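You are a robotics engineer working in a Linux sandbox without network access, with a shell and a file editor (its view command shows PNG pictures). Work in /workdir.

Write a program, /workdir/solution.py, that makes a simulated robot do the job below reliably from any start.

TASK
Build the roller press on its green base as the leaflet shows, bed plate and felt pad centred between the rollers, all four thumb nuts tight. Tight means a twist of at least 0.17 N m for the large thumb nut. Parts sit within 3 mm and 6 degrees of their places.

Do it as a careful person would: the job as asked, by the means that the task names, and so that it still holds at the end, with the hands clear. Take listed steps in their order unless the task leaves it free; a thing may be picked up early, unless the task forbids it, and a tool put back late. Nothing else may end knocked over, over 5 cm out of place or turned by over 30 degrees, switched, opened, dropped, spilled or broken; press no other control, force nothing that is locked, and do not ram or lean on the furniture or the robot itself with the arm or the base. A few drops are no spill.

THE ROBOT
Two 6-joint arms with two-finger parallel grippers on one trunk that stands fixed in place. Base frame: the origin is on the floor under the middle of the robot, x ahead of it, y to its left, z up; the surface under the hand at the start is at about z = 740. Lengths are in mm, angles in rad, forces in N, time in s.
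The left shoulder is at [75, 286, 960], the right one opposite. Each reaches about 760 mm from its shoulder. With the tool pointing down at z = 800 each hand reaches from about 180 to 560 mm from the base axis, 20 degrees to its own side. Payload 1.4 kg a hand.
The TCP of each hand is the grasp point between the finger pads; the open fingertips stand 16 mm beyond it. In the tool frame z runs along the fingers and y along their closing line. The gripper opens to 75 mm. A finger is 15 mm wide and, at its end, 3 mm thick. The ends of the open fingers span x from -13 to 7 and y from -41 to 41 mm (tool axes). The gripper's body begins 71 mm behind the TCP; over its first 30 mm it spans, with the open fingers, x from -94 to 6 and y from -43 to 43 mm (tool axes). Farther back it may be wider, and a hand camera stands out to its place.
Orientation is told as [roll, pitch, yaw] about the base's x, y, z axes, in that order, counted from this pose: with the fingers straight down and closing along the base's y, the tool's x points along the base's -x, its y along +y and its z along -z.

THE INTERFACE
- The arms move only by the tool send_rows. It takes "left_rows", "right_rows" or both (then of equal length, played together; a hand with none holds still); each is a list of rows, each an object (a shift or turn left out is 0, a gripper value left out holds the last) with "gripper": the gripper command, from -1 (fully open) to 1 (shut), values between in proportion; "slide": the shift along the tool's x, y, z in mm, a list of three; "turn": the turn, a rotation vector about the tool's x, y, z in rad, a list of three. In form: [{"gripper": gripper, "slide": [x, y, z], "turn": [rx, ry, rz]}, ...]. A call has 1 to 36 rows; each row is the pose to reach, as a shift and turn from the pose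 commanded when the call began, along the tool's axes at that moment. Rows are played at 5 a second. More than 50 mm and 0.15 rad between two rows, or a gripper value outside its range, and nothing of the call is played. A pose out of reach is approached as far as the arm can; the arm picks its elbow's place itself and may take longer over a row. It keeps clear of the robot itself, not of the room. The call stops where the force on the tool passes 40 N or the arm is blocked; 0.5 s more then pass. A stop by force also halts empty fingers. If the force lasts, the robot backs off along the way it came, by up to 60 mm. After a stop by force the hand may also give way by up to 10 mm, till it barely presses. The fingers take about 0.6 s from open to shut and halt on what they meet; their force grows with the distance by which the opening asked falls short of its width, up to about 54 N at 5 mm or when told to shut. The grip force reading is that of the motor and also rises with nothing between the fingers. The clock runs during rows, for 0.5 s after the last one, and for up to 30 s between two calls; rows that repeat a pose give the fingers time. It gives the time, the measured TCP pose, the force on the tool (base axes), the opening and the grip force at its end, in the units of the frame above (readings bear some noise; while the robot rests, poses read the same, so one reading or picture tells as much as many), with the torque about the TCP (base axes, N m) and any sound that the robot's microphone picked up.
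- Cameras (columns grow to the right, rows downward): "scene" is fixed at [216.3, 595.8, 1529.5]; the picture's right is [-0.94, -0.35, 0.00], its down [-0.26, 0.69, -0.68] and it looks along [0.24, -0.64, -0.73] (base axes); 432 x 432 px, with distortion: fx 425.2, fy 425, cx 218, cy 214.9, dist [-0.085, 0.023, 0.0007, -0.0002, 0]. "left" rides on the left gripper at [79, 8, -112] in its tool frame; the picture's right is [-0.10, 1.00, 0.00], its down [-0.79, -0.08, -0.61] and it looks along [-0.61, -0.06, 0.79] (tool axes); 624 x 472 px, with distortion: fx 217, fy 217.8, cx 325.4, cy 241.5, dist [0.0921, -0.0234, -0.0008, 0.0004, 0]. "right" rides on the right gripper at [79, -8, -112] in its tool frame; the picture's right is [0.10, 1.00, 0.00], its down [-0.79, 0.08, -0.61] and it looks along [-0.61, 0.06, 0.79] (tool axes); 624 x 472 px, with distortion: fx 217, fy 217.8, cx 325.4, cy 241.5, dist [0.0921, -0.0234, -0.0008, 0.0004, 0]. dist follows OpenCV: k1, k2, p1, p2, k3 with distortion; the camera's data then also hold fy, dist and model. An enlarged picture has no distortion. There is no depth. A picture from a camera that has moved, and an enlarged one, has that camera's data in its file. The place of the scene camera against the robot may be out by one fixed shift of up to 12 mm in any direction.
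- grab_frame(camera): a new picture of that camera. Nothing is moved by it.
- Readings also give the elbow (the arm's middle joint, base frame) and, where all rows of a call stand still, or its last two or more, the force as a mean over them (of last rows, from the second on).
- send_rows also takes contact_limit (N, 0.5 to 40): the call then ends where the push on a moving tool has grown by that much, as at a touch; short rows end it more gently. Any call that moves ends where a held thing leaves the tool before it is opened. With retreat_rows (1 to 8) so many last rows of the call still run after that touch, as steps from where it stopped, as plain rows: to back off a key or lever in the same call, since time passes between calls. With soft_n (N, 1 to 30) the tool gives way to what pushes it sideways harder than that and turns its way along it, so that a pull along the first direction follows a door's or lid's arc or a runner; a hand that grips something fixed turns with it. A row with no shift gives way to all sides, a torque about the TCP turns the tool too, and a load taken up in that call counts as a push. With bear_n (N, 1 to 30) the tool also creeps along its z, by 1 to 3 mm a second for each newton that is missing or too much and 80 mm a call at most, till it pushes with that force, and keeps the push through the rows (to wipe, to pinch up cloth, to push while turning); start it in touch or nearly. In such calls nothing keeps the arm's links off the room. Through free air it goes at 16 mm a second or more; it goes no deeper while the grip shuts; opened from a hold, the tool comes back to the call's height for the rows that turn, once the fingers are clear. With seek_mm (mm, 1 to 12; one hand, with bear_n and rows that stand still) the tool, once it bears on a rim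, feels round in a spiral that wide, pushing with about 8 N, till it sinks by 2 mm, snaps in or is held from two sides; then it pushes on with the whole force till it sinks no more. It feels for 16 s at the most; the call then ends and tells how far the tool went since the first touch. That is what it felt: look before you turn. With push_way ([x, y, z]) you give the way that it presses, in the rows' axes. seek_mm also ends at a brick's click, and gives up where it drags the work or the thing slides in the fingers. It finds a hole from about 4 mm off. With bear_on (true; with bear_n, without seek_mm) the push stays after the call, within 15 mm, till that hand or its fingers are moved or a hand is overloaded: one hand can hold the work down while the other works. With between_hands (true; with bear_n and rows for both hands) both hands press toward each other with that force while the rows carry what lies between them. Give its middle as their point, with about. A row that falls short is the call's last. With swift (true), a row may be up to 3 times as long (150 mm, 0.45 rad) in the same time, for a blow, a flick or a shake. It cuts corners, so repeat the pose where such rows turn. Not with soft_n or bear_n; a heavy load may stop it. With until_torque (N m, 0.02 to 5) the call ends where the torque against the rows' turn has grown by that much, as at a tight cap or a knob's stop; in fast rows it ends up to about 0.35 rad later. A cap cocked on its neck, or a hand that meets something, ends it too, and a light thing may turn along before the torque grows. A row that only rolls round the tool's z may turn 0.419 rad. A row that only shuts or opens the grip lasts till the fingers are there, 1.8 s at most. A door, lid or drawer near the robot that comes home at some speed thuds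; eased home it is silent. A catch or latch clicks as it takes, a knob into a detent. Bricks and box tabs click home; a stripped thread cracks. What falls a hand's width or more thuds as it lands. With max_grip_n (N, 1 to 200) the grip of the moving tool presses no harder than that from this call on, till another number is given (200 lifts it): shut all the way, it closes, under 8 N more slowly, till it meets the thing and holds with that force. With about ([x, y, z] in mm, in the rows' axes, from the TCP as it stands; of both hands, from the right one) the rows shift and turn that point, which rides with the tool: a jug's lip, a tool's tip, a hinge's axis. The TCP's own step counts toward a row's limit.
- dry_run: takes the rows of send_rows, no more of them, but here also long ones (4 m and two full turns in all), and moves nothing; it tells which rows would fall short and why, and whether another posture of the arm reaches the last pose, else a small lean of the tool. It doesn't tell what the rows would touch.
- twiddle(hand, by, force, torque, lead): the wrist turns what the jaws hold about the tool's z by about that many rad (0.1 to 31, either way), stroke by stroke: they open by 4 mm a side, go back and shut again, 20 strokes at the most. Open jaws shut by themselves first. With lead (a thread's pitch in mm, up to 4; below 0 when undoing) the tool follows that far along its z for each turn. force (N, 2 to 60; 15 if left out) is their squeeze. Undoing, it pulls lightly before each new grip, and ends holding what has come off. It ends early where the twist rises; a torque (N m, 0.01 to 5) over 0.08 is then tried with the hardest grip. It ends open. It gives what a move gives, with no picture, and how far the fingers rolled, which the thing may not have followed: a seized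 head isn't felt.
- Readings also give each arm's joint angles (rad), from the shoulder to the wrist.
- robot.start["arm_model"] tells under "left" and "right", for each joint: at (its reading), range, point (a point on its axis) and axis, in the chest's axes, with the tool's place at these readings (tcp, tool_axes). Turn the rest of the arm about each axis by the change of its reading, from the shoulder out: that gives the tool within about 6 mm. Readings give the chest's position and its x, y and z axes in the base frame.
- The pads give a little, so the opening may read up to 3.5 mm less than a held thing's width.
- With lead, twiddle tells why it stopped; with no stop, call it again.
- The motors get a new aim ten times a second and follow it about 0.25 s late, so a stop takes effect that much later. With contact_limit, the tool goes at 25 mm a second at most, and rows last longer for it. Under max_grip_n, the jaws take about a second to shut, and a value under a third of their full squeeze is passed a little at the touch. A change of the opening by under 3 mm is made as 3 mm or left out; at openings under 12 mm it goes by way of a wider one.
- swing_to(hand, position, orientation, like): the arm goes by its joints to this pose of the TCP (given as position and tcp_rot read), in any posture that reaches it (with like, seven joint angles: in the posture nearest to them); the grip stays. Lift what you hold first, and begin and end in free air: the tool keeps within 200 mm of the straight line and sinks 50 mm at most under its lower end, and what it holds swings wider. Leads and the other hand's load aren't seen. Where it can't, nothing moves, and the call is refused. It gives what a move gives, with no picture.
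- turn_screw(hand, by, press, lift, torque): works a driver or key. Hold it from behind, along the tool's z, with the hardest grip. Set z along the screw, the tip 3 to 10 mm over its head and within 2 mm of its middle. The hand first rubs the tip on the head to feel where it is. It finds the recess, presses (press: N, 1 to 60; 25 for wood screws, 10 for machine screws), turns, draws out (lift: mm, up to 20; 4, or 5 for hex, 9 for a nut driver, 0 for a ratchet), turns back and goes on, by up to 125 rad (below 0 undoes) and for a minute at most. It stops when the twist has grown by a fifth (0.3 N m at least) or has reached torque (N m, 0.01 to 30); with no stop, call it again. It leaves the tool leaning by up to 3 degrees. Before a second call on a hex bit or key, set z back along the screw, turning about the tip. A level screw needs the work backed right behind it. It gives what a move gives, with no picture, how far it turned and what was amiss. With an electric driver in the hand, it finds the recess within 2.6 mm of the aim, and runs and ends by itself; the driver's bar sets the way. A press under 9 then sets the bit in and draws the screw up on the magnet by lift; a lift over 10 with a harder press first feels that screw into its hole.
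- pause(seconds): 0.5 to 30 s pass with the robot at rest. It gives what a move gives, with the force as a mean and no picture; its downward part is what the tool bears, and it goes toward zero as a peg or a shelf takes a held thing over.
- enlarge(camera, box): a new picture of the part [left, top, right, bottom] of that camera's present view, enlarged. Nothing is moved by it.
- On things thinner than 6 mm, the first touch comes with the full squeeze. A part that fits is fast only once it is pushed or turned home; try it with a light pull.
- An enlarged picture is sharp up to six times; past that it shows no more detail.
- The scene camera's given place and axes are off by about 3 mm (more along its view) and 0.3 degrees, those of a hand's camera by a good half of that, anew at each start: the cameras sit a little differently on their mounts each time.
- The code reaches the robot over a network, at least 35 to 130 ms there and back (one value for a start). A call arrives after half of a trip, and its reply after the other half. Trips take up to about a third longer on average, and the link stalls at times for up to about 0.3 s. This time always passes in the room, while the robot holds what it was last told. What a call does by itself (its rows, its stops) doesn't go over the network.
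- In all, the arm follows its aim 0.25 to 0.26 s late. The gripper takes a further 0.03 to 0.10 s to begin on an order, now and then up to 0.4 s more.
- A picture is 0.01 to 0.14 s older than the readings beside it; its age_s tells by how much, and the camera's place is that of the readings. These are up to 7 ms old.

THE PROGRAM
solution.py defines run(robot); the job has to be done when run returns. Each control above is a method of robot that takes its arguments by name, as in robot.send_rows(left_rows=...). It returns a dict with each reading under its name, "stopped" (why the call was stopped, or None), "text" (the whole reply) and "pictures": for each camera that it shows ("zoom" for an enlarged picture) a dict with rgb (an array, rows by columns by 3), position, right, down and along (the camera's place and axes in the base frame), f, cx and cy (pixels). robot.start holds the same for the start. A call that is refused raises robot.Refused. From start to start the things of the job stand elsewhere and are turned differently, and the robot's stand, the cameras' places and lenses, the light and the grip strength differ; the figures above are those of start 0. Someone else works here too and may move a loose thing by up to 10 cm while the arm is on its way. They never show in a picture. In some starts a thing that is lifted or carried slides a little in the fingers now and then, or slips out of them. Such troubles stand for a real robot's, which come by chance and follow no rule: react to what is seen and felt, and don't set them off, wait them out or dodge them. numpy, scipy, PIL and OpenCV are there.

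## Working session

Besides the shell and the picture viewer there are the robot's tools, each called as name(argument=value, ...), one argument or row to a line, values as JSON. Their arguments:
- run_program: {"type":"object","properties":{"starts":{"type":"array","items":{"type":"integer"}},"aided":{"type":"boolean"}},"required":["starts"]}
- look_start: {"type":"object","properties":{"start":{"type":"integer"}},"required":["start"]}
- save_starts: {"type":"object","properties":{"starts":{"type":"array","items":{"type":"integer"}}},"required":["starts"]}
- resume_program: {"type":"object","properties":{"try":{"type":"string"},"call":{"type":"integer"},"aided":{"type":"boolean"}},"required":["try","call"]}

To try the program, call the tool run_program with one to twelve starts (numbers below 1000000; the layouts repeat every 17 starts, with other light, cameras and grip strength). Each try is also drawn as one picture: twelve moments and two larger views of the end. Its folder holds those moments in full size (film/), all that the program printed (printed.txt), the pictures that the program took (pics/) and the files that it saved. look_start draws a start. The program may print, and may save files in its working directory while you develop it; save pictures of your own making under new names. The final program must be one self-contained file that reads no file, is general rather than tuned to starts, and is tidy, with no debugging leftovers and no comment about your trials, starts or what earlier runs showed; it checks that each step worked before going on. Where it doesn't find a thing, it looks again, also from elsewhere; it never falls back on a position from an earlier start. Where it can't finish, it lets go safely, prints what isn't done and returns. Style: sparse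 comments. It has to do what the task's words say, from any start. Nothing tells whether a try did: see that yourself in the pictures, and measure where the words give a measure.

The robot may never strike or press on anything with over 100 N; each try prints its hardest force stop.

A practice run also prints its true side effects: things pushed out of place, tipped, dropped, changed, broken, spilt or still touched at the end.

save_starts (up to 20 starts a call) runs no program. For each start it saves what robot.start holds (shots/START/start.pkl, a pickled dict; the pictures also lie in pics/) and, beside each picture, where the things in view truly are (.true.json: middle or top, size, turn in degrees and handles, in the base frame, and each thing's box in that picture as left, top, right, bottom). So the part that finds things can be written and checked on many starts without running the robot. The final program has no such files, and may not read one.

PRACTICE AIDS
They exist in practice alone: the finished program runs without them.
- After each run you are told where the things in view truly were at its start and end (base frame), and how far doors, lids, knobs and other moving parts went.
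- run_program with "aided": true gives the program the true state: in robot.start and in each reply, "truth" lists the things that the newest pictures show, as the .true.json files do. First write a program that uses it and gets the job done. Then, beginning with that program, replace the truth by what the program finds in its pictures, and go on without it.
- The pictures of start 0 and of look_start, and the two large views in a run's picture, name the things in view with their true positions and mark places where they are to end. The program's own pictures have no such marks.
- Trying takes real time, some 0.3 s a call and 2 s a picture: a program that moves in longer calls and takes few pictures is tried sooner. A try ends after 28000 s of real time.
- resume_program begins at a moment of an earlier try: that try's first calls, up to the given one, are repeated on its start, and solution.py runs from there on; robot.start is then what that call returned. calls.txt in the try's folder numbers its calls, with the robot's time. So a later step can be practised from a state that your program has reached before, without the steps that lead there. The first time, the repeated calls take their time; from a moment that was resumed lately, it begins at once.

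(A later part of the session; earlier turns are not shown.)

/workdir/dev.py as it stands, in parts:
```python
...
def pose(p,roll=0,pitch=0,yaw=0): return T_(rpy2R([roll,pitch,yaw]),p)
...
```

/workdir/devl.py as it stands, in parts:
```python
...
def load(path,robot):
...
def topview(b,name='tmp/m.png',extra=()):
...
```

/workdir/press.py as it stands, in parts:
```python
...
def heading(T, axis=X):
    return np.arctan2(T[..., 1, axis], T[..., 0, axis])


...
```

```bash
cd /workdir; cat src/e_arm.py
```

```text
# ---------------------------------------------------------------- the arms

# Faults of an arm: joint offsets, sag, play, the camera's seat and the foot's seat.
FAULTS = np.array([[0] * 6, [0, .6e-3, .8e-3, 5e-3, 11e-3, 0], [-3e-3, -1.2e-3, -.5e-3, -.5e-3, -1.5e-3, -1.1e-3],
                   [0] * 6, [0, 0, 0, 0, -.013, 0]])
FAULT_DOUBT = np.array([[.06] * 6, [1e-5, 1e-3, 1e-3, 3e-3, 5e-3, 1e-5], [1e-3] * 6,
                        [2, 2, 2, .005, .005, .005], [3, 3, 10, .008, .008, .002]])


LAG, BIAS = np.array([5, 20, 15, 12, 13.5, 10]) / 1000, np.array([0, 0, -2, -2, 0, 0]) / 1000
STICKING, RUN_UP = np.array([[2.2, 3.5, 4.5, 2.5, 2.2, 2], [6, 0, 0, 8, 9, 9]]) / 1000
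STIFFNESS = np.array([80, 80, 80, 11, 11, 10.])
SHELF = Shape().box([-200, -435, 765], [168, 435, 868])
CAMERA_POINTS = np.vstack([np.linspace((20, 0, -124), (98, y, z), 4) for y in (-12, 12) for z in (-108, -134)])


def picture_pose(picture):
    u, _, v = np.linalg.svd(np.array([picture[k] for k in ('right', 'down', 'along')]).T)
    return frame(u @ v, picture['position'])


def enlarged(robot, camera, pose, points=None, margin=8, most=6):
    """A picture that holds these points."""
    lens = robot.start['pictures'][camera]
    size = np.array(lens['rgb'].shape[1::-1])
    middle, half = size / 2, size / 2
    if points is not None:
        C = carry(inv(pose), points)
        xy = C[:, :2] / np.maximum(C[:, 2:], 10)
        r2 = np.minimum((xy * xy).sum(1, keepdims=True), 3)
        bent = xy * (1 + lens['dist'][0] * r2 + lens['dist'][1] * r2 * r2)
        uv = np.clip(bent * lens['f'] + [lens['cx'], lens['cy']], 0, size)
        half = size / 2 * np.clip(((np.ptp(uv, axis=0) + 2 * margin) / size).max(), 1 / most, 1)
        middle = np.clip((uv.min(0) + uv.max(0)) / 2, half, size - half)
    return robot.enlarge(camera=camera, box=np.r_[middle - half, middle + half].round().astype(int).tolist())['pictures']['zoom']


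def scene_view(robot, points=None):
    picture = enlarged(robot, 'scene', picture_pose(robot.start['pictures']['scene']), points)
    return View(picture, picture_pose(picture))


class Arm:
    def __init__(self, robot, name):
        self.robot, self.name, self.side = robot, name, 1 if name == 'left' else -1
        points = np.array(robot.start['arm_model'][name]['point']) + robot.start['chest position']
        self.foot = shift(points[0, X], points[0, Y], points[1, Z])
        self.faults, self.way, self.aim = FAULTS.copy(), np.zeros(6), None
        self.load, self.unsure, self.held, self.pinch, self.wood = 0., True, None, 0., None
        self.other = None
        self.lag, self.bias, self.q = LAG, BIAS, np.zeros(6)
        self.note(robot.start)
        self.mount = inv(self.read_pose()) @ picture_pose(robot.start['pictures'][name])
        self.aim = self.q

    def get(self, key):
        return self.reply[f'{self.name}_{key}']

    def read_pose(self):
        return frame(Rotation.from_euler('xyz', self.get('tcp_rot')).as_matrix(), self.get('position')) @ DOWN

    def note(self, reply):
        self.reply, self.before = reply, self.q
        self.q, self.width = joints(inv(self.foot) @ self.read_pose()), self.get('gripper_width')
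        if self.aim is not None:
            self.way = np.tanh((self.aim - self.q) / 0.003)

    def tool(self, q=None, way=None, faults=None):
        """Where the tool truly is at these readings."""
        q, way = (self.q, self.way) if q is None else (q, 0 if way is None else way)
        f = self.faults if faults is None else faults
        true = q + f[..., 0, :] + f[..., 1, :] * own_weight(q) + f[..., 2, :] * way
        return self.foot @ to_pose(f[..., 4, :]) @ chain(true)[6]

    def camera(self, q=None, way=None, faults=None):
        f = self.faults if faults is None else faults
        return self.tool(q, way, f) @ to_pose(f[..., 3, :]) @ self.mount

    def solve(self, T, sag=True):
        """The readings at which the tool truly has this pose."""
        q = joints(inv(self.foot @ to_pose(self.faults[4])) @ T)
        stretched = q[..., 2] < 0.26
        q = q - self.faults[0] - (self.faults[1] * own_weight(q) if sag else 0)
        q[..., 2] = np.where(stretched, 0, q[..., 2])
        return q

    def parked(self):
        return self.solve(shift(270, 440 * self.side, 1010) @ turn(Z, 0.5 * self.side) @ turn(Y, -0.3) @ DOWN)

    def room(self, q, width):
        """How far these postures stay from the robot's own shelf and upper arm."""
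        F = chain(q)
        P = carry(F[6], np.vstack([hand_points(width)[32:], CAMERA_POINTS]))
        upper = carry(inv(F[1]), P)
        upper[..., Z] -= np.clip(upper[..., Z], -70, 264)
        return np.minimum(SHELF.distance(P + self.foot[:3, 3]), norm(upper, axis=-1) - 45).min(-1)

    def allows(self, q, margin=0.05, width=75):
        ok = slack(q) > margin
        ok[ok] = self.room(q[ok], width) > 100 * margin
        return ok

    def play(self, aims, grip=None, **options):
        return perform({self: aims}, grip, **options)

    def swing(self, q):
        """Goes to a posture by an absolute command, which makes the commanded pose known again."""
        T = self.foot @ chain(q)[6]
        with suppress(self.robot.Refused):
            reply = self.robot.swing_to(hand=self.name, position=T[:3, 3].tolist(), like=list(self.get('joint angles')),
                                        orientation=Rotation.from_matrix((T @ DOWN)[:3, :3]).as_euler('xyz').tolist())
            self.aim, self.unsure = q, bool(reply['stopped'])
            self.note(reply)
        note('  swing', self.name, self.unsure, (self.q - q) * 1000)

    def droop(self, q):
        """What the aims must have beyond the readings to carry the load."""
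        F, at = chain(q), self.held.pose[:3, 3] if self.held else np.zeros(3)
        return self.bias + 9.81e-3 * self.load * jacobian(F, carry(F[6], at))[..., Z, :] / STIFFNESS

    def glide(self, path, step=38, hold=2, **options):
        """Follows a path of readings, starting and ending gently; the aims lead by the joints' friction."""
        path = np.vstack([self.q, path])
        path = path[:1 + max(1, np.argmin(np.r_[slack(path[1:]) > 0, False]))].clip(LOW, HIGH)
        fine = np.vstack([np.linspace(a, b, 9)[:-1] for a, b in zip(path, path[1:])] + [path[-1]])
        T = chain(fine)[6]
        d = to_vector(inv(T[:-1]) @ T[1:])
        run = np.r_[0, np.cumsum(np.maximum(norm(d[:, :3], axis=1), norm(d[:, 3:], axis=1) * 290) / step + 1e-9)]
        n = int(np.ceil(run[-1] + 1.2))
        pace = np.minimum(1, np.minimum(0.5 + 0.5 * np.arange(n), 0.3 + 0.4 * np.arange(n)[::-1]))
        while pace.sum() < run[-1]:
            pace = np.insert(pace, n // 2, 1)
        at = np.cumsum(pace) / pace.sum() * run[-1]
        aims, last, way = [], self.q, np.zeros(6)
        for q in np.array([np.interp(at, run, c) for c in fine.T]).T:
            moves = np.abs(q - last) > 0.0015
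            way, last = np.where(moves, np.sign(q - last), way), np.where(moves, q, last)
            aims.append(q + self.lag * way + self.droop(q))
        return self.play(aims + [aims[-1]] * hold, **options)

    def line(self, T, start=None, **options):
        start = self.tool() if start is None else start
        return self.glide(self.solve(between(start, T, np.linspace(0, 1, 5)[1:])), **options)

    def ease(self):
        """Aims at which no joint is about to move."""
        return self.q + self.droop(self.q)

    def grip(self, opening, **options):
        """Eases the arm, then moves the fingers."""
        self.play([self.ease()] * 3, opening, grip_row=1, **options)

    def nudge(self, change):
        """Moves some joints by small angles and leaves the others at ease."""
        way = np.sign(change)
        back = way * (self.lag + RUN_UP) * (np.abs(change) < 0.7 * RUN_UP)
        stuck = (np.abs(self.q - self.before) < 0.003) * (back == 0)
        lag = np.clip(stuck * way * (self.aim - self.ease()) - 0.5 * np.abs(change), self.lag, 2 * LAG)
        return self.play([self.ease() - back] * 2 * bool(back.any()) + [self.ease() + change + way * lag] * 2)

    def learn(self):
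        """Learns the friction and the load of the joints that have just moved freely, from where they came to rest."""
        strain, moved = self.aim - self.ease(), self.q - self.before
        way = np.sign(moved) * (np.abs(moved) > 0.004) * (moved * strain > -0.4 * np.abs(moved) * LAG)
        excess = np.clip(way * strain - np.abs(way) * self.lag, -0.012, 0.012)
        self.bias, self.lag = self.bias + 0.45 * way * excess, np.clip(self.lag + 0.15 * excess, 0.6 * LAG, 1.6 * LAG)

    def align(self, goal, point, slop, yaw=0., tries=9):
        """Brings the tool to a pose in small steps. slop: what may remain at a point of the tool, in axes turned by yaw."""
        subsets = np.array(list(itertools.product((0, 1), repeat=6)))
        weights = np.kron(np.eye(2), turn(Z, -yaw)[:3, :3]) / np.array(slop)[:, None]
        for k in range(tries + 1):
            self.learn()
            T = self.tool()
            miss = weights @ np.r_[carry(goal, point) - carry(T, point), to_vector(goal @ inv(T))[3:]]
            note('      align', (miss * slop * [1, 1, 1, 1000, 1000, 1000]).round(1), '%.1f' % norm(miss), ((self.aim - self.ease()) * 1000).round(), (self.bias * 1000).round())
            if norm(miss) < 1.4 + 0.12 * k or k == tries:
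                return norm(miss)
            J = weights @ jacobian(chain(self.q + self.faults[0]), carry(inv(self.foot) @ T, point))
            A = J * subsets[:, None]
            steps = (np.linalg.pinv(A, 1e-6) @ miss) * subsets
            steps = np.where(np.abs(steps) < 0.0015, 0, steps)
            left = ((miss - steps @ J.T) ** 2).sum(1) + (steps != 0) @ ((J * STICKING) ** 2).sum(0)
            left[~steps.any(1)] = NEVER
            note('         step', (steps[left.argmin()] * 1000).round(1))
            self.nudge(steps[left.argmin()])

    def route(self, goal, bench, width=None):
        """A path of readings to the goal that keeps the hand and what it holds well clear."""
        ends, width = np.array([self.q, goal]), max(self.width, width or 0)

        def gaps(T):
            gap = bench.clearance(T, width)
            if self.held:
                P = carry(T @ self.held.pose, self.held.kind.cloud[::4, :3])
                gap = np.min([gap, (P[..., Z] - bench.ground(P)).min(1)]
                             + [t.kind.shape.distance(carry(inv(t.pose), P)).min(1) for t in bench.things
                                if norm(P[:, 0] - t.pose[:3, 3], axis=1).min() < t.kind.radius + 2 * self.held.kind.radius + 30], 0)
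            return gap

        least = gaps(self.tool(ends)) - 2
        for k in range(120):
            lift = RNG.uniform(0, min(0.7, 0.06 * k), (2, 1))
            vias = ends + lift * ([0, -0.8, -0.2, 0.5, 0, 0] + RNG.normal(0, 0.35, (2, 6)))
            vias = np.clip(vias + RNG.uniform(0, 0.4, (2, 1)) * (ends[::-1] - ends), LOW + 0.06, HIGH - 0.06)
            path = np.vstack([ends[0], vias, ends[1]])
            q = np.vstack([np.linspace(a, b, int(np.abs(b - a).max() / 0.05) + 2) for a, b in zip(path, path[1:])])
            T = self.tool(q)
            away = norm(T[:, None, :3, 3] - T[[0, -1], :3, 3], axis=2)
            if self.allows(q[1:], 0.01, width).all() and (gaps(T) >= np.minimum(26, (least + 0.25 * away).min(1))).all():
                return path[1:]
        raise Trouble(f'no free way for the {self.name} arm')

    def look(self, points=None, margin=8, detail=9.):
        """A view that holds these points, with no more than so many pixels to the millimetre."""
        lens, pose = self.robot.start['pictures'][self.name], self.camera()
        most = 1 if points is None else np.clip(detail * norm(points.mean(0) - pose[:3, 3]) / lens['f'], 1, 6)
        picture = enlarged(self.robot, self.name, pose, points, margin, most)
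        self.q = joints(inv(self.foot) @ picture_pose(picture) @ inv(self.mount))
        return View(picture, self.camera(), [(hand_shape(self.width), self.tool(), 1.5)], self.wood)

    def vantages(self, points, bench, distance):
        """Postures in which the camera has a free sight of some points, the nearest and steepest first."""
        n, middle = 6000, points.mean(0)
        spot = turn(Y, RNG.uniform(-.35, .35, n)) @ turn(X, RNG.uniform(.4, .6, n))
        lean = RNG.uniform(0, 0.7, n)
        eye = (shift(*middle) @ turn(Z, RNG.uniform(-PI, PI, n)) @ turn(Y, lean) @ shift(0, 0, distance * RNG.uniform(.9, 1.1, n))
               @ turn(X, PI) @ turn(Z, RNG.uniform(-PI, PI, n)))
        T = eye @ inv(spot) @ inv(self.mount)
        q = self.solve(T)
        good = np.flatnonzero(self.allows(q, 0.15) & (T[:, Z, Z] < -0.4) & (q[:, 2] > 0.9))
        good = good[np.argsort(2 * lean[good] + np.abs(q[good] - self.q).max(1))][:150]
        good = good[bench.clearance(T[good], 75) > 28]
        hidden = hand_shape(75).hides(self.mount[:3, 3], carry(inv(T[good]), points).reshape(-1, 3), 4)
        C = carry(inv(T[good] @ self.mount), points)
        hidden = hidden.reshape(-1, len(points)) | (np.abs(C[..., :2]) > [1.15, 0.95] * C[..., 2:]).any(-1)
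        for thing in bench.things:
            if 0 < thing.kind.shape.distance(carry(inv(thing.pose), middle)) < 90:
                own = carry(inv(thing.pose), points)
                for row, place in zip(hidden, carry(inv(thing.pose), eye[good, :3, 3])):
                    row |= thing.kind.shape.hides(place, own)
        return q[good[np.argsort(hidden.sum(1), kind='stable')]]


def perform(aims, grip=None, grip_row=0, **options):
    """Sends the arms' joint aims as rows. Gives the reason if they were not all played."""
    path = np.array([np.vstack([arm.aim, q]) for arm, q in aims.items()])
    T = chain(path)[6]
    d = to_vector(inv(T[:, :-1]) @ T[:, 1:])
    size = np.maximum(norm(d[..., :3], axis=2) / 47, norm(d[..., 3:], axis=2) / 0.142).max(0)
    parts = (size / (3 if options.get('swift') else 1) + 1).astype(int)
    aims = {arm: np.vstack([np.linspace(a, b, n + 1)[1:] for a, b, n in zip(q, q[1:], parts)])
            for arm, q in zip(aims, path)}
    for i in range(0, parts.sum(), 36):
        for arm, q in aims.items():
            rows = [{'slide': v[:3].tolist(), 'turn': v[3:].tolist()}
                    for v in to_vector(inv(chain(arm.aim)[6]) @ chain(q[i:i + 36])[6])]
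            if grip is not None and i == 0:
                rows[parts[:grip_row].sum()]['gripper'] = float(np.clip(1 - grip / 37.5, -1, 1))
            options[arm.name + '_rows'] = rows
        reply = arm.robot.send_rows(**options)
        short = any('out of reach' in key for key in reply)
        if 'sound' in reply['text'] or 'hear' in reply['text']: note('  SOUND', [l for l in reply['text'].splitlines() if 'sound' in l or 'hear' in l])
        reason = reply['stopped'] or short and 'a pose was out of reach'
        for arm, q in aims.items():
            arm.aim = q[i + len(rows) - 1]
            arm.note(reply)
            if reason:
                note('  STOPPED', reason[:70], arm.q, [l[-150:] for l in reply['text'].splitlines() if 'reach' in l])
                arm.other.note(reply)
                for one in (arm, arm.other):
                    one.aim, one.unsure = one.q, True
            if arm.held and (arm.width < arm.pinch - 4 or 'left the tool' in str(reason)):
                arm.pinch = 0.
                raise Trouble(f'the {arm.held.kind.name} slipped out of the fingers')
        if reason:
            return reason


def calibrate(arms, base, sights):
    """Fits the arms' faults and the base's place to the sights of the base. Gives the base's pose."""
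    def misses(z):
        place = base @ shift(10 * z[:, 0], 10 * z[:, 1], 0) @ turn(Z, 0.05 * z[:, 2])
        out = [z]
        for k, arm in enumerate(arms):
            mine = [s[1:] for s in sights if s[0] is arm]
            if mine:
                q, way, seen, weight = (np.array(c) for c in zip(*mine))
                faults = FAULTS + FAULT_DOUBT * z[:, None, 3 + 30 * k:33 + 30 * k].reshape(-1, 1, 5, 6)
                e = to_vector(inv(arm.camera(q, way, faults) @ seen) @ place[:, None])
                out.append((weight @ e[..., None]).reshape(len(z), -1))
        return np.hstack(out), place[0]

    z = np.concatenate([np.zeros(3)] + [((arm.faults - FAULTS) / FAULT_DOUBT).ravel() for arm in arms])
    for k in range(7):
        r, place = misses(np.vstack([z, z + 1e-4 * np.eye(len(z))]))
        J, trust = (r[1:] - r[0]).T / 1e-4, np.ones(r.shape[1])
        if k > 2:
            trust[len(z):] = np.repeat(1 / (1 + (r[0, len(z):].reshape(-1, 6) ** 2).sum(1) / 40), 6)
        z = z - np.linalg.solve(J.T @ (J * trust[:, None]), J.T @ (trust * r[0]))
    for k, arm in enumerate(arms):
        arm.faults = FAULTS + FAULT_DOUBT * z[3 + 30 * k:33 + 30 * k].reshape(5, 6)
    return place, norm(r[0, len(z):].reshape(-1, 6), axis=1)


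def sight(arm, view, fit):
    spread = inv(fit.info + 1e-4 * np.eye(6)) + np.diag(np.square([.25, .25, .25, .0012, .0012, .0012]))
    return arm, arm.q, arm.way, inv(view.pose) @ fit.pose, np.linalg.cholesky(inv(spread)).T


def calibration_poses(arm, base, count):
    """Postures that show the base and tell most about the arm's faults, in the order of a short tour."""
    rng, n = np.random.default_rng(0), 12000
    spot = turn(Y, rng.uniform(-.35, .35, n)) @ turn(X, rng.uniform(.5, .62, n))
    eye = (turn(Z, rng.uniform(-PI, PI, n)) @ turn(Y, rng.uniform(.15, .95, n)) @ shift(0, 0, rng.uniform(230, 340, n))
           @ turn(X, PI) @ turn(Z, rng.uniform(-PI, PI, n)))
    T = shift(*carry(base, [0, 0, 50])) @ eye @ inv(spot) @ inv(arm.mount)
    q, corners = arm.solve(T), carry(T, HAND_CORNERS)
    q = q[arm.allows(q, 0.15) & (corners[..., Z].min(1) > BOARD + 170) & (corners[..., X].min(1) > 170)
          & (arm.side * corners[..., Y].min(1) > -130) & (T[:, 2, 2] < -0.5) & (q[:, 2] > 1.15)][:300]
    nudged = FAULTS + FAULT_DOUBT * np.vstack([np.zeros(30), 1e-3 * np.eye(30)]).reshape(-1, 1, 5, 6)
    C = arm.camera(q, 0, nudged)
    J = np.moveaxis(to_vector(inv(base) @ C[1:] @ inv(C[0]) @ base) / 1e-3 / [.4, .4, .4, .002, .002, .002], 0, -1)
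    info, tour = np.eye(30), [arm.q]
    for _ in range(count):
        gain = np.linalg.slogdet(np.eye(6) + J @ inv(info) @ np.swapaxes(J, 1, 2))[1]
        best = (gain - 0.6 * np.abs(q - tour[-1]).max(1)).argmax()
        info = info + J[best].T @ J[best]
        tour.append(q[best])
        q, J = np.delete(q, best, 0), np.delete(J, best, 0)
    return tour[1:]


BASE_CORNERS = np.array([(x, y, 0) for x in (-105, 105) for y in (-58, 58)] + [(x, y, STUD_TOP) for x, y in STUDS])
```

```bash
cd /workdir; cat src/g_finding.py; cat x1.py; cat t8.py; cat off.py; cat devl.py
```

```text
# ---------------------------------------------------------------- finding things

LIKELY, SURE = 0.4, 0.6


def grid(z, step):
    """Points all over the part of the table that the arms can reach."""
    x, y = np.meshgrid(np.arange(170, 760, step), np.arange(-560, 700, step), indexing='ij')
    return np.stack([x, y, np.full(x.shape, z)], -1).astype(float)


def box_corners(middle, half):
    return np.asarray(middle) + np.array(list(itertools.product((1, -1), repeat=3))) * half


def spot_base(look):
    """Finds the base by its green; look gives a view that holds some points."""
    P = grid(BOARD + 20, 5)
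    rgb = look(None).colours(P) + 8
    green = np.log(rgb[..., 1] / rgb[..., 0])
    green = np.nan_to_num(np.clip(green - np.nanpercentile(green, 75) - 0.15, 0, 0.3))
    middle = P.reshape(-1, 3)[cv2.GaussianBlur(green, (0, 0), 9).argmax()]
    view = look(box_corners(middle + [0, 0, 30], [150, 150, 60]))
    poses = shift(middle[X], middle[Y], BOARD) @ turn(Z, np.arange(30) * PI / 30)
    fits = [Fit([view], BASE.shape, T, [30, 30, 15, .05, .05, .2]) for T in search(view, BASE.shape, poses, 50, keep=5)]
    fit = max(fits, key=lambda f: f.score, default=None)
    if fit and fit.score > 0.5:
        show(view, BASE, fit, (), 'spot')
        return shift(*fit.pose[:2, 3], BOARD) @ turn(Z, heading(fit.pose))


def wood_colour(views, base):
    ring = carry(base, [(x, y, 0) for x in range(-130, 131, 6) for y in range(-82, 83, 6) if abs(x) > 115 or abs(y) > 68])
    return np.nanmedian(np.hstack([v.colours(ring[None], [(BASE.shape, base, 2)]) for v in views])[0], 0)


def wood_votes(view, base):
    """For each point of the table: how much this view says that the board is there, and how much it says at all."""
    P = grid(BOARD, 3)
    wooden = likeness(view.tints(view.colours(P, [(BASE.shape, base, 3)])), np.array(WOOD))
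    weight = np.isfinite(wooden) * ((view.eye[Z] - BOARD) * 300 / ((P - view.eye) ** 2).sum(-1)) ** 3
    return np.array([np.nan_to_num(wooden) * weight, weight])


def board_outline(votes):
    lead = cv2.resize(votes[0] / (votes[1] + 1e-9), None, fx=3, fy=3)
    mask = cv2.morphologyEx((cv2.GaussianBlur(lead, (0, 0), 3) > 0.45).astype(np.uint8), cv2.MORPH_OPEN, np.ones((25, 25)))
    largest = max(cv2.findContours(mask, cv2.RETR_EXTERNAL, cv2.CHAIN_APPROX_SIMPLE)[0], key=cv2.contourArea)
    a, b, c, _ = cv2.boxPoints(cv2.minAreaRect(largest))[:, ::-1] + grid(0, 3)[0, 0, :2] - 1
    return shift(*(a + c) / 2, BOARD) @ turn(Z, np.arctan2(*(b - a)[::-1])), np.array([norm(b - a), norm(c - b)]) / 2


def blobs(view, bench):
    """Patches that are neither board nor table nor a known thing, as their points and tints."""
    P = grid(BOARD + 3, 3)
    tints = view.tints(view.colours(P, [(t.kind.shape, t.pose, 5) for t in bench.parts()]))
    inward, seen = bench.inward(P), np.isfinite(tints[..., 2])
    on, off = (norm(tints[..., :2] - back, axis=2) / width for back, width in (((0, 0), 0.12), ((-.19, -.26), 0.075)))
    light = np.clip(np.nan_to_num(tints[..., 2], nan=-0.2) * 50 + 200, 0, 255).astype(np.uint8)
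    contrast = np.abs(light - cv2.medianBlur(light, 21).astype(float)) / 14
    odd = np.where(inward > 0, np.maximum(on, contrast * (inward > 8)), np.maximum(off, contrast * (inward < -8))) > 1
    odd &= seen & (inward > -70) & (norm(P[..., :2] - view.eye[:2], axis=2) < 0.8 * (view.eye[Z] - BOARD))
    odd &= bench.inward(P + [36, 0, 0]) > np.where(P[..., X] < bench.board[X, 3] - bench.half.min(), 0, -NEVER)
    count, labels = cv2.connectedComponents((cv2.GaussianBlur(odd.astype(np.float32), (0, 0), 1.5) > 0.55).astype(np.uint8))
    found = sorted((labels == k for k in range(1, count)), key=lambda m: -m.sum())
    return [(P[m], tints[m]) for m in found if m.sum() >= 6]


def lying_ways(kind, spot, bench):
    """Poses in which a part may lie at a spot: flat, or leaning on the board's edge."""
    inward, flat, leaning = bench.inward(spot), [], []
    uphill = unit(np.array([bench.inward(spot + e) - bench.inward(spot - e) for e in AXES]))
    for rest in kind.rests:
        alike = np.sum((rest @ kind.twins)[:, Z, :3] @ rest[Z, :3] > 0.999)
        radius = norm(carry(rest, kind.corners)[:, :2], axis=1).max()
        count = int(2 * PI / alike * radius / 5.5) + 1
        turned = turn(Z, np.arange(count) * 2 * PI / alike / count) @ rest
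        levels = [BOARD + 6 * (kind in PROPPED)] * int(inward > -25) + [TABLE] * int(inward < 25)
        flat += [shift(*spot[:2], z) @ T for z in levels for T in turned]
        for lean in (0.15, 0.3, 0.45) if abs(inward) < radius + 15 and rest[Z, 3] < 20 else ():
            for T in to_pose(np.r_[0, 0, 0, lean * np.cross(uphill, AXES[Z])]) @ turned:
                P = carry(T, kind.corners)
                if 7 < np.ptp(P @ uphill) * np.sin(lean) < 26:
                    leaning.append(shift(*spot[:2], TABLE - P[:, Z].min()) @ T)
    return flat, leaning


def support(view, shape, T, others):
    """How well edges on all sides bear out a pose, from 0 to 1, and the edges found less those missed."""
    _, uv, n, w = view.edges(shape, T, others)
    if len(uv) < 12:
        return np.zeros(2)
    offset, clear = view.match(uv, n, 1.2)
    hit = np.minimum(1, 2 * clear) * (np.abs(offset) < 1.2)
    r = np.linalg.svd(uv - uv.mean(0), full_matrices=False)[0] * np.sqrt(len(uv))
    J = np.c_[n, n[:, :1] * r, n[:, 1:] * r]
    found, possible = (J.T @ (J * k[:, None]) / w.sum() + 0.01 * np.eye(6) for k in (w * hit, w))
    weakest = np.linalg.eigvals(np.linalg.solve(possible, found)).real.min()
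    return np.array([0.7 * w @ hit / w.sum() + 0.3 * weakest, w @ (hit - 0.4)])


def judge(view, kind, T, others):
    """The support of a pose, lessened where the colour is wrong."""
    tints = view.tints(view.colours(carry(T, kind.core)[None], others)[0])
    seen = np.isfinite(tints[:, 0])
    if seen.mean() < 0.6:
        return np.zeros(2)
    return support(view, kind.shape, T, others) * min(1, likeness(tints[seen], kind.colour).mean() / 0.35)


def best_fit(view, shape, starts, doubt, others):
    """The best supported of the fits from several poses; the first of these is the one expected."""
    fits = [Fit([view], shape, T, doubt, others, (5, 3, 2, 1.5, 1.2), starts[0]) for T in starts]
    return max(fits, key=lambda f: support(view, shape, f.pose, others)[0]) if len(fits) > 1 else fits[0]


def settle(view, thing, others, reach=0.):
    """Fits a thing that lies flat, or one that leans, from a rough pose."""
    kind, T, up = thing.kind, thing.pose, np.abs(thing.pose[Z, :3])
    height = 8 if kind in PROPPED else 1 if thing.flat else 6
    doubt = np.r_[20 - (20 - height) * up, 0.015 + 0.2 * np.maximum(up, 0.7 * (not thing.flat))]
    starts = [T]
    if reach:
        starts += search(view, kind.shape, spun(T, np.linspace(-6, 6, 9) / max(kind.radius, 30)), reach, others, 2)
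        spread = np.r_[np.minimum(doubt[:3] / 2, 1.4 * reach), 5 * doubt[3:] * reach / max(kind.radius, 30)]
        starts += scatter(view, kind.shape, T, spread, others, 4)
    return best_fit(view, kind.shape, starts, doubt, others)


def recognise(view, kind, spot, reach, bench, others):
    """The best fit of a part near a spot: its rating, the weight of its edges and the thing."""
    view = view.coarser(kind.detail * norm(spot - view.eye) / view.f)
    suits, found = likeness(view.tints(cv2.blur(view.rgb.astype(np.float32), (3, 3))), kind.colour), []
    for flat, poses in zip((True, False), lying_ways(kind, spot, bench)):
        fits = [settle(view, Thing(kind, T, flat), others) for T in search(view, kind.shape, poses, reach, others, 6, kind.core, suits)]
        for fit in sorted(fits, key=lambda f: -f.score)[:2]:
            T = settle(view, Thing(kind, fit.pose, flat), others, 4).pose
            sides = [(*judge(view, kind, U, others), U) for U in [T, T @ turn(X, PI)][:1 + (kind in (BLACK, BRASS))]]
            rating, weight, T = max(sides, key=lambda s: s[1] + 2 * s[2][Z, Z])
            aloft, ends = -bench.sunk(kind, T), carry(T, 0.9 * kind.corners)
            propped = flat and kind in PROPPED
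            unlikely = not flat or abs(T[Z, X]) > 0.9 and kind is not SPACER or abs(T[Z, Z]) < 0.5 and kind is NUT
            rating -= 0.05 * (unlikely + max(-3 - aloft, aloft - 3 - 10 * propped, 0))
            if not (view.inside(view.project(ends)) & view.free(ends)).all():
                rating = min(rating, LIKELY + 0.01)
            if not flat:
                sight = view.eye - T[:3, 3]
                T = shift(*sight / sight[Z] * max(TABLE - carry(T, kind.cloud[:, :3])[:, Z].min() - 1, 0)) @ T
            found.append((rating, weight / kind.detail, Thing(kind, T, flat)))
    return max(found, key=lambda f: f[0], default=(0., 0., None))


def scan(wide, look, bench, wanted, hints, blind=None):
    """Adds to the bench the wanted parts that a view shows, and to the hints those that are in doubt.
    look gives a close view of some points; blind is a place to try even if nothing stands out there."""
    tried, earlier = [], list(hints)
    while wanted:
        kinds = [k for k in KINDS if k in wanted]
        spots = [(P.mean(0), 2 * norm(P - P.mean(0), axis=1).max() + 8, tints) for P, tints in blobs(wide, bench)]
        spots = [(p, size, [k for k in kinds if k.half.max() < size < 4 * k.half.max() + 100
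                            and likeness(tints, k.colour).sum() * 9 > 0.1 * np.sort(2 * k.half)[::2].prod()])
                 for p, size, tints in spots] + [(blind, 300, kinds)] * (blind is not None)
        for spot, size, kinds in spots:
            if kinds and all(norm(spot - p) > 8 for p in tried):
                tried.append(spot)
                spot = spot + (wide.eye - spot) * 12 / (wide.eye - spot)[Z]
                reaches = [np.clip(size / 2 - k.half.max(), 8, 45) + 14 for k in kinds]
                view = look(box_corners(spot, [max(k.radius + r for k, r in zip(kinds, reaches))] * 2 + [10]))
                found = [recognise(view, k, spot, r, bench, blockers(view, bench.parts())) for k, r in zip(kinds, reaches)]
                rating, _, thing = max(found, key=lambda f: (f[0] > LIKELY) * f[1] + f[0])
                note('    blob', spot[:2].round(), round(size), [k.name[:7] for k in kinds], '%.2f' % rating, thing and thing.kind.name)
                if rating > LIKELY + 0.02:
                    rating += 0.1 * sum(t.kind is thing.kind and norm((t.pose - thing.pose)[:3, 3]) < 5 for _, t in earlier)
                if rating >= SURE:
                    thing.rating = rating
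                    bench.add(thing)
                    wanted.remove(thing.kind)
                    break
                if rating > LIKELY:
                    hints.append((rating, thing))
        else:
            break


def blockers(view, things):
    return [(t.kind.shape, t.pose, 0.5) for t in things
            if view.inside(view.project(t.pose[:3, 3]), -1.5 * t.kind.radius * view.f / norm(t.pose[:3, 3] - view.eye))]


import sys; sys.path.insert(0,'/workdir')
from devl import *
def relocate(b,kind,far=600):
    c=[t for t in b.loose() if t.kind is kind and t.pose[X,3]>far]
    if c: b.put(*b.convey(c[:1],lambda t: resting_stops(b.arms,b.bench,t,t.kind.rests[:1])))
@guarded
def run(robot):
    robot=Counter(robot); b=Builder(robot)
    b.prepare(); report(robot,b); save('p',robot,b)
    for kind,far in ((RED,610),(PLATE,600),(FELT,520),(PLATE,0),(FELT,0)):
        if kind is not RED and max(t.pose[X,3] for t in b.loose() if t.kind is RED)>0 and not any(t.kind is PLATE and t.pose[Y,3]<-200 for t in b.loose()) and not hasattr(b,'go'): continue
        if kind is not RED: b.go=1
        def step(k): relocate(b,k,far)
        try: _p=Builder.persist; import devl; devl._persist(b,step,kind,tries=5)
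        except Trouble as t: log('GAVE UP',t); b.free_hands()
        log('NOW',[(t.pose[:3,3].round()) for t in b.loose() if t.kind is kind],tr(robot,kind.name))
    b.withdraw()
from devl import *
def rep(b,t):
    t0=time.process_time(); cost,arm,pinch=odd_grasp(b.arms,b.bench,t)
    if arm is None: print(t.kind.name,'NONE',round(time.process_time()-t0,1)); return
    T=t.pose@pinch[0]; T=twisted(T,pinch[3],pads(T))
    print(t.kind.name,t.pose[:3,3].round(),round(cost,1),arm.name,'w',pinch[1],round(pinch[2]),pinch[3].round(2),'lean',round(np.degrees(np.arccos(-T[Z,Z]))),arm.solve(T).round(2),carry(pinch[0],[0,0,15.5]).round(),round(time.process_time()-t0,1))
if __name__=='__main__':
  for s,ck,kind in ((14,'s12c',RED),(15,'fail',RED),(0,'fail',PLATE)):
    b=load(f'runs/042_start{s}/{ck}.ck',None)
    for t in b.bench.things:
        if t.kind is kind and t not in b.built and t.pose[X,3]>600:
            for k in range(3): rep(b,t)
  print(len(PLATE.grasps),len(FELT.grasps))
from devl import *
import json,glob
def layout(s):
    seen={}
    for f in sorted(glob.glob(f'/workdir/shots/{s}/pics/*.true.json')):
        for t in json.load(open(f))['things']: seen[(t['name'],tuple(round(c) for c in t['centre']))]=t
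    th=[]
    for t in seen.values():
        if t['name'] not in KN: continue
        T=tpose(t)@shift(0,0,-59*('base' in t['name']))
        if t['tilt']>60: T=T@(turn(X,PI/2) if 'spacer' not in t['name'] else turn(Y,PI/2))
        if 'roller' in t['name']: T=T@turn(Z,PI/2)
        if 'nut' not in t['name']: th.append(Thing(KN[t['name']],T))
    p=[t for t in th if t.kind is PLATE][0].pose[:3,3]; x0,y0=p[0]-65,p[1]+265
    for y in (87,29,-29,-87): th.append(Thing(NUT,shift(x0-150,y0+y,756)))
    class R: start=pickle.load(open(f'/workdir/shots/{s}/start.pkl','rb'))
    arms=[Arm(R,h) for h in ('left','right')]
    return arms,Bench(th,shift(x0-45,y0+10,749),np.array([167,425.]))
def desc(moves):
    o=[]
    for arm,s0,i0,s1,i1 in moves:
        f=lambda s,i:'%.0f°/%.2f'%(np.degrees(np.arccos(-s.tools[i][2,2])),arm.solve(s.tools[i])[2])
        o.append('%s w%.0f %s>%s%s'%(arm.name[0],s0.widths[i0],f(s0,i0),f(s1,i1),' d%d'%s1.drop if s1.drop else ''))
    return '; '.join(o)
import sys,time,pickle,io,os
sys.path.insert(0,'/workdir')
from press import *
import press
np.set_printoptions(precision=3,suppress=True,linewidth=200)
def log(*a):
    with open('log.txt','a') as f: print(*a,file=f)
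class Counter:
    def __init__(s,r,n=0): s.r=r; s.n=n; s.start=r.start; s.Refused=r.Refused; s.truth=r.start.get('truth'); s.last=r.start
    def __getattr__(s,k):
        f=getattr(s.r,k)
        def g(**kw):
            s.n+=1; o=f(**kw); s.last=o
            if o.get('truth'): s.truth=o['truth']
            return o
        return g
KN={k.name:k for k in KINDS}
def save(name,robot,obj):
    class P(pickle.Pickler):
        def persistent_id(s,o):
            if isinstance(o,Counter): return 'robot'
            if isinstance(o,Kind) and KN.get(o.name) is o: return o.name
            if isinstance(o,Kind) and o.name=='stand': return 'stand:'+[k.name for k in PROPPED if PROPPED[k] is o][0]
    with open(name+'.ck','wb') as f: P(f).dump((robot.n,obj))
    log('CHECKPOINT',name,'call',robot.n)
def load(path,robot):
    class U(pickle.Unpickler):
        def persistent_load(s,p): return robot if p=='robot' else PROPPED[KN[p[6:]]] if p[:6]=='stand:' else KN[p]
    n,obj=U(open(path,'rb')).load()
    for a in getattr(obj,'arms',()):
        for k,v in dict(lag=LAG,bias=BIAS,before=a.q).items():
            if not hasattr(a,k): setattr(a,k,v)
    for k,v in dict(turned={},tight=set(),base_lost=False).items():
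        if hasattr(obj,'arms') and not hasattr(obj,k): setattr(obj,k,v)
    if robot is not None:
        robot.n=n; d=os.path.dirname(path); k=int(d.split('start')[-1])
        robot.start=dict(pickle.load(open(f'/workdir/shots/{k%17}/start.pkl','rb')),truth=None)
    return obj
def draw(v,items,others=(),scale=1.5):
    im=cv2.resize(v.rgb[...,::-1],None,fx=scale,fy=scale,interpolation=cv2.INTER_CUBIC)
    for sh,T in items:
        P,uv,n,L=v.edges(sh,T,others,4)
        if len(P)==0: continue
        d,w=v.match(uv,n,1.5)
        for (x,y),dd,ww in zip((uv+.5)*scale-.5,d,w): cv2.circle(im,(int(x*16),int(y*16)),12,(0,255,0) if abs(dd)<1 and ww>.2 else (255,0,255),-1,cv2.LINE_AA,4)
    return im
def pack(v): return dict(rgb=v.rgb,f=v.f,cx=v.centre[0],cy=v.centre[1],pose=v.pose,blockers=v.blockers)
def unpack(d): return View(d,d['pose'],d['blockers'])
def tpose(t): return shift(*t['centre'])@turn(Z,np.radians(t['yaw']))
def down(p,yaw=0,pitch=0,roll=0): return shift(*p)@turn(Z,yaw)@turn(Y,-pitch)@turn(X,roll)@DOWN
def park(a): return a.solve(down([270,440*a.side,1010],0.5*a.side,0.3))
def safe(a,q,zmin=905):
    path=np.linspace(a.aim,q,12); ok=carry(a.tool(path),HAND_CORNERS)[...,Z].min(1)
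    if ok.min()>min(zmin,ok[0]-1,ok[-1]-1): return [q]
    m=(a.aim+q)/2; m[1]-=.25; return [m,q]
def over(a,q,things): return a.route(q,things)
def calib(robot,n=8):
    arms=[Arm(robot,h) for h in ('left','right')]
    t=[t for t in robot.start['truth'] if 'base' in t['name']][0]; B=tpose(t)@shift(0,0,-59)
    for a in arms: a.swing(park(a))
    sights=[]; views=[]
    for a in arms:
        for k,q in enumerate(calibration_poses(a,B,n)):
            a.glide(safe(a,q),hold=3); wide=k<2
            v=a.look(carry(B,BASE_CORNERS),margin=40 if wide else 12); t0=time.process_time()
            c=sweep(v,BASE.shape,B,(0.22 if k==0 else 0.15 if k<3 else 0.07)*v.f,.2 if wide else .04,keep=6 if wide else 3)
            f=max((Fit([v],BASE.shape,U) for U in c),key=lambda f:f.score)
            views.append((pack(v),f.pose,a.name,a.q,a.way,a.log[-1]))
            if f.score>.62: sights.append(sight(a,v,f)); B,r=calibrate(arms,B,sights)
        a.glide(safe(a,park(a)))
    log('res',r.round(1)); log(B[:3,3],heading(B))
    return arms,B,sights,views
def viewposes(a,P,things,dist=(170,240),slant=(0,.9),n=4000,seed=1,elbow=.9):
    rng=np.random.default_rng(seed)
    spot=turn(Y,rng.uniform(-.3,.3,n))@turn(X,rng.uniform(.2,.6,n))
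    eye=turn(Z,rng.uniform(-PI,PI,n))@turn(Y,rng.uniform(*slant,n))@shift(0,0,rng.uniform(*dist,n))@turn(X,PI)@turn(Z,rng.uniform(-PI,PI,n))
    T=shift(*P)@eye@inv(spot)@inv(a.mount); q,c=a.solve(T),carry(T,HAND_CORNERS)
    ok=np.flatnonzero(a.allows(q,.12)&(T[:,2,2]<-.4)&(q[:,2]>elbow))
    ok=ok[clearance(T[ok],75,things)>25]
    return q[ok],unit(eye[ok,:3,3])
def truthmap(robot,B):
    t=[t for t in robot.start['truth'] if 'base' in t['name']][0]; return B@inv(tpose(t)@shift(0,0,-59))
def truththings(truth,M): return [Thing(KN[t['name']],M@tpose(t)@shift(0,0,-59*('base' in t['name']))@turn(X,PI/2*(t['tilt']>60))) for t in truth if t['name'] in KN]
def cube(P,r): return np.array(P)+r*np.array(list(itertools.product((1,-1),repeat=3)))

def err(a,T): return to_vector(a.tool())[:3]-T[:3,3], np.degrees(to_vector(inv(T)@a.tool())[3:])
def tr(robot,name):
    robot.grab_frame(camera='scene'); return [(t['centre'],t['yaw'],t['tilt']) for t in robot.truth if name in t['name']]
def fix(arms):
    for a in arms:
        for k,v in dict(load=0.,load_at=np.zeros(3),unsure=False,held=None).items():
            if not hasattr(a,k): setattr(a,k,v)
_n=[0]
def _show(view,kind,fit,others,tag):
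    os.makedirs('dbg',exist_ok=True); _n[0]+=1; im=draw(view,[(kind.shape,fit.pose)],others,1)
    cv2.putText(im,'%d %s %s %.2f'%(_n[0],tag,kind.name,fit.score),(3,16),0,.6,(0,255,255),1); cv2.imwrite('dbg/%03d.jpg'%_n[0],im)
    pickle.dump((pack(view),kind.name,fit.pose,others,tag),open('dbg/%03d.pkl'%_n[0],'wb'))
def _check(b,arm,part,tag):
    r=b.robot
    if not r.truth or tag=='turned' and np.random.rand()<.75: return
    r.grab_frame(camera=arm.name)
    B=[t for t in r.truth if 'base' in t['name']]
    if not B: return
    B=tpose(B[0])@shift(0,0,-59)
    for t in r.truth:
        p=carry(inv(B),t['centre'])
        if t['name']==part.kind.name and norm(p[:2]/[100,70])<1: log('     TRUTH',tag,p.round(1),t['yaw']-round(np.degrees(heading(B))),t['tilt'])
press.show=_show; press.check=_check
def desc(moves):
    o=[]
    for arm,s0,i0,s1,i1 in moves:
        f=lambda s,i:'%.0f°/%.2f'%(np.degrees(np.arccos(-s.tools[i][2,2])),arm.solve(s.tools[i])[2])
        o.append('%s w%.0f %s>%s%s'%(arm.name[0],s0.widths[i0],f(s0,i0),f(s1,i1),' d%d'%s1.drop if s1.drop else ''))
    return '; '.join(o)
def retruth(robot,b,part):
    for a in b.arms:
        if a.held: a.held,a.load=None,0.
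    if part not in b.bench.things: b.bench.things.append(part)
    for a in b.arms: b.park(a)
    robot.grab_frame(camera='scene'); t=[t for t in robot.truth if 'base' in t['name']][0]; M=b.base.pose@inv(tpose(t)@shift(0,0,-59))
    c=[x for x in truththings(robot.truth,M) if x.kind is part.kind]
    if 'roller' in part.kind.name: c[0].pose=c[0].pose@turn(Z,PI/2)
    part.pose=min(c,key=lambda x:norm(x.pose[:3,3]-part.pose[:3,3])).pose; log('RETRUTH',part.pose[:3,3])
def steps(robot,b,first,last):
    for k in range(first,last):
      for attempt in range(3):
        kind,seat=STEPS[k]; log('STEP',k,kind.name,max(a.reply['clock'] for a in b.arms)); 
        loose=[t for t in b.bench.things if t.kind is kind and norm(carry(inv(b.base.pose),t.pose[:3,3])[:2]/[100,60])>1]
        c,m,part=min((plan(b.arms,b.bench,p,seat_stops(b.arms,b.bench,p,b.base.pose,seat))+(p,) for p in loose[:2]),key=lambda x:x[0]); log('%.1f'%c,desc(m))
        try:
            for arm,s0,i0,s1,i1 in m:
                b.pick(arm,part,s0,i0)
                (b.put if s1.drop is None else b.mount)(arm,part,s1,i1)
            break
        except Trouble as e:
            log('TROUBLE',e)
            if 'free way' in str(e): save('fail',robot,b); raise
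            retruth(robot,b,part)
      save('s%d'%(k+1),robot,b)

def report(robot,b):
    T=robot.start.get('truth')
    if not T: return
    M=truthmap(robot,b.base.pose)
    if M[0,0]<0: M=truthmap(robot,b.base.pose@turn(Z,PI))
    for t in b.bench.things[1:]:
        c=[x for x in T if x['name']==t.kind.name and norm(carry(M,x['centre'])-t.pose[:3,3])<30]
        log(' FOUND',t.kind.name,t.pose[:3,3].round(),round(np.degrees(np.arccos(t.pose[2,2]))),t.flat,'%.2f'%t.rating,*[((t.pose[:3,3]-carry(M,x['centre'])).round(),x['tilt']) for x in c[:1]])
def guarded(f):
    import traceback
    def run(robot):
        try: f(robot)
        except Exception: log(traceback.format_exc()[-900:])
        import resource; log('USED',round(time.process_time()),'s',resource.getrusage(0).ru_maxrss//1024,'MB')
    return run
_persist=Builder.persist
def persist(self,step,*a,**k):
    try: _persist(self,step,*a,**k)
    except Exception: save('fail',self.robot,self); raise
    save('s%d%s'%(len(self.built),{'tighten':'t','centre':'c','draw_near':'d','deliver':''}.get(step.__name__,step.__name__)),self.robot,self)
def final(robot,b):
    T={}
    for cam in ('scene','left','right'):
        robot.grab_frame(camera=cam)
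        for t in robot.truth or []: T[t['name'],tuple(t['centre'])]=t
    B=[t for t in T.values() if 'base' in t['name']]
    if not B: return
    B=tpose(B[0])@shift(0,0,-59); worst=[]
    for t in T.values():
        if t['name'] in KN and 'base' not in t['name']:
            p=carry(inv(B),t['centre']); d=min((p-carry(F@s,[0,0,0.]) for k,s in STEPS if k.name==t['name'] for F in HALF_TURN),key=norm)
            worst.append((round(norm(d),1),t['name'][:9],d.round(1).tolist(),t['tilt']))
    log('FINAL',len(worst),sorted(worst)[::-1][:3])
Builder.persist=persist
def topview(b,name='tmp/m.png',extra=()):
    im=np.full((640,1100,3),255,np.uint8); f=lambda p:(int(560-p[1]),int(800-p[0]))
    c=carry(b.bench.board,np.c_[np.array([(1,1),(1,-1),(-1,-1),(-1,1)])*b.bench.half,np.zeros(4)])
    cv2.polylines(im,[np.array([f(p) for p in c])],True,(100,160,200),2)
    for t in list(b.bench.things)+list(extra):
        P=carry(t.pose,t.kind.cloud[:,:3])
        for p,r in zip(P,t.kind.cloud[:,3]): cv2.circle(im,f(p),int(r),(0,0,0) if t.kind.name!='stand' else (0,160,0),-1)
        cv2.putText(im,t.kind.name[:6],f(t.pose[:3,3]),0,.4,(0,0,255),1)
    cv2.imwrite(name,im)
```

```bash
cd /workdir; ls runs | tail -20; cat > t10.py <<'E'
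from devl import *
import sys
b=load(sys.argv[1],None)
topview(b)
for t in b.bench.things: print(t.kind.name,t.pose[:3,3].round(),round(np.degrees(heading(t.pose))),round(np.degrees(np.arccos(min(1,t.pose[2,2])))),t.flat)
print(b.bench.board[:3,3],heading(b.bench.board),b.bench.half)
E
python t10.py runs/043_start2/p.ck; nproc; free -g
```

```text
036_start8
037_start8
038_start8
039_start8
040_start8
041_start8
042_start0
042_start1
042_start10
042_start13
042_start14
042_start15
042_start3
042_start5
042_start6
043_start0
043_start13
043_start14
043_start15
043_start2
green press base [556.  53. 749.] 91 0 True
brass saddle [351. 384. 759.] 34 0 True
brass saddle [451. 404. 759.] 172 1 True
plain steel roller [565. 334. 774.] 2 0 True
black saddle [403. 226. 764.] 4 0 True
black saddle [365. 124. 764.] 95 0 True
large thumb nut [405. 138. 756.] -1 0 True
large thumb nut [406.  80. 756.] 0 0 True
red bar [ 401. -131.  754.] 91 1 True
large thumb nut [407.  20. 756.] -3 0 True
large thumb nut [408. -38. 756.] -6 0 True
drive roller [567. 239. 772.] 1 0 True
press bed plate [ 627. -212.  760.] 91 0 True
hard felt pad [ 535. -189.  757.] 91 1 True
red bar [ 467. -154.  753.] 121 0 True
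white spacer [ 701. -277.  752.] 0 0 True
white spacer [ 434. -232.  761.] 0 0 True
white spacer [ 468. -235.  761.] 0 0 True
white spacer [ 527. -280.  761.] 0 0 True
[511.37   51.443 749.   ] 1.5941565097074926 [402.161 161.117]
2
               total        used        free      shared  buff/cache   available
Mem:               3           0           3           0           0           3
Swap:              0           0           0
```

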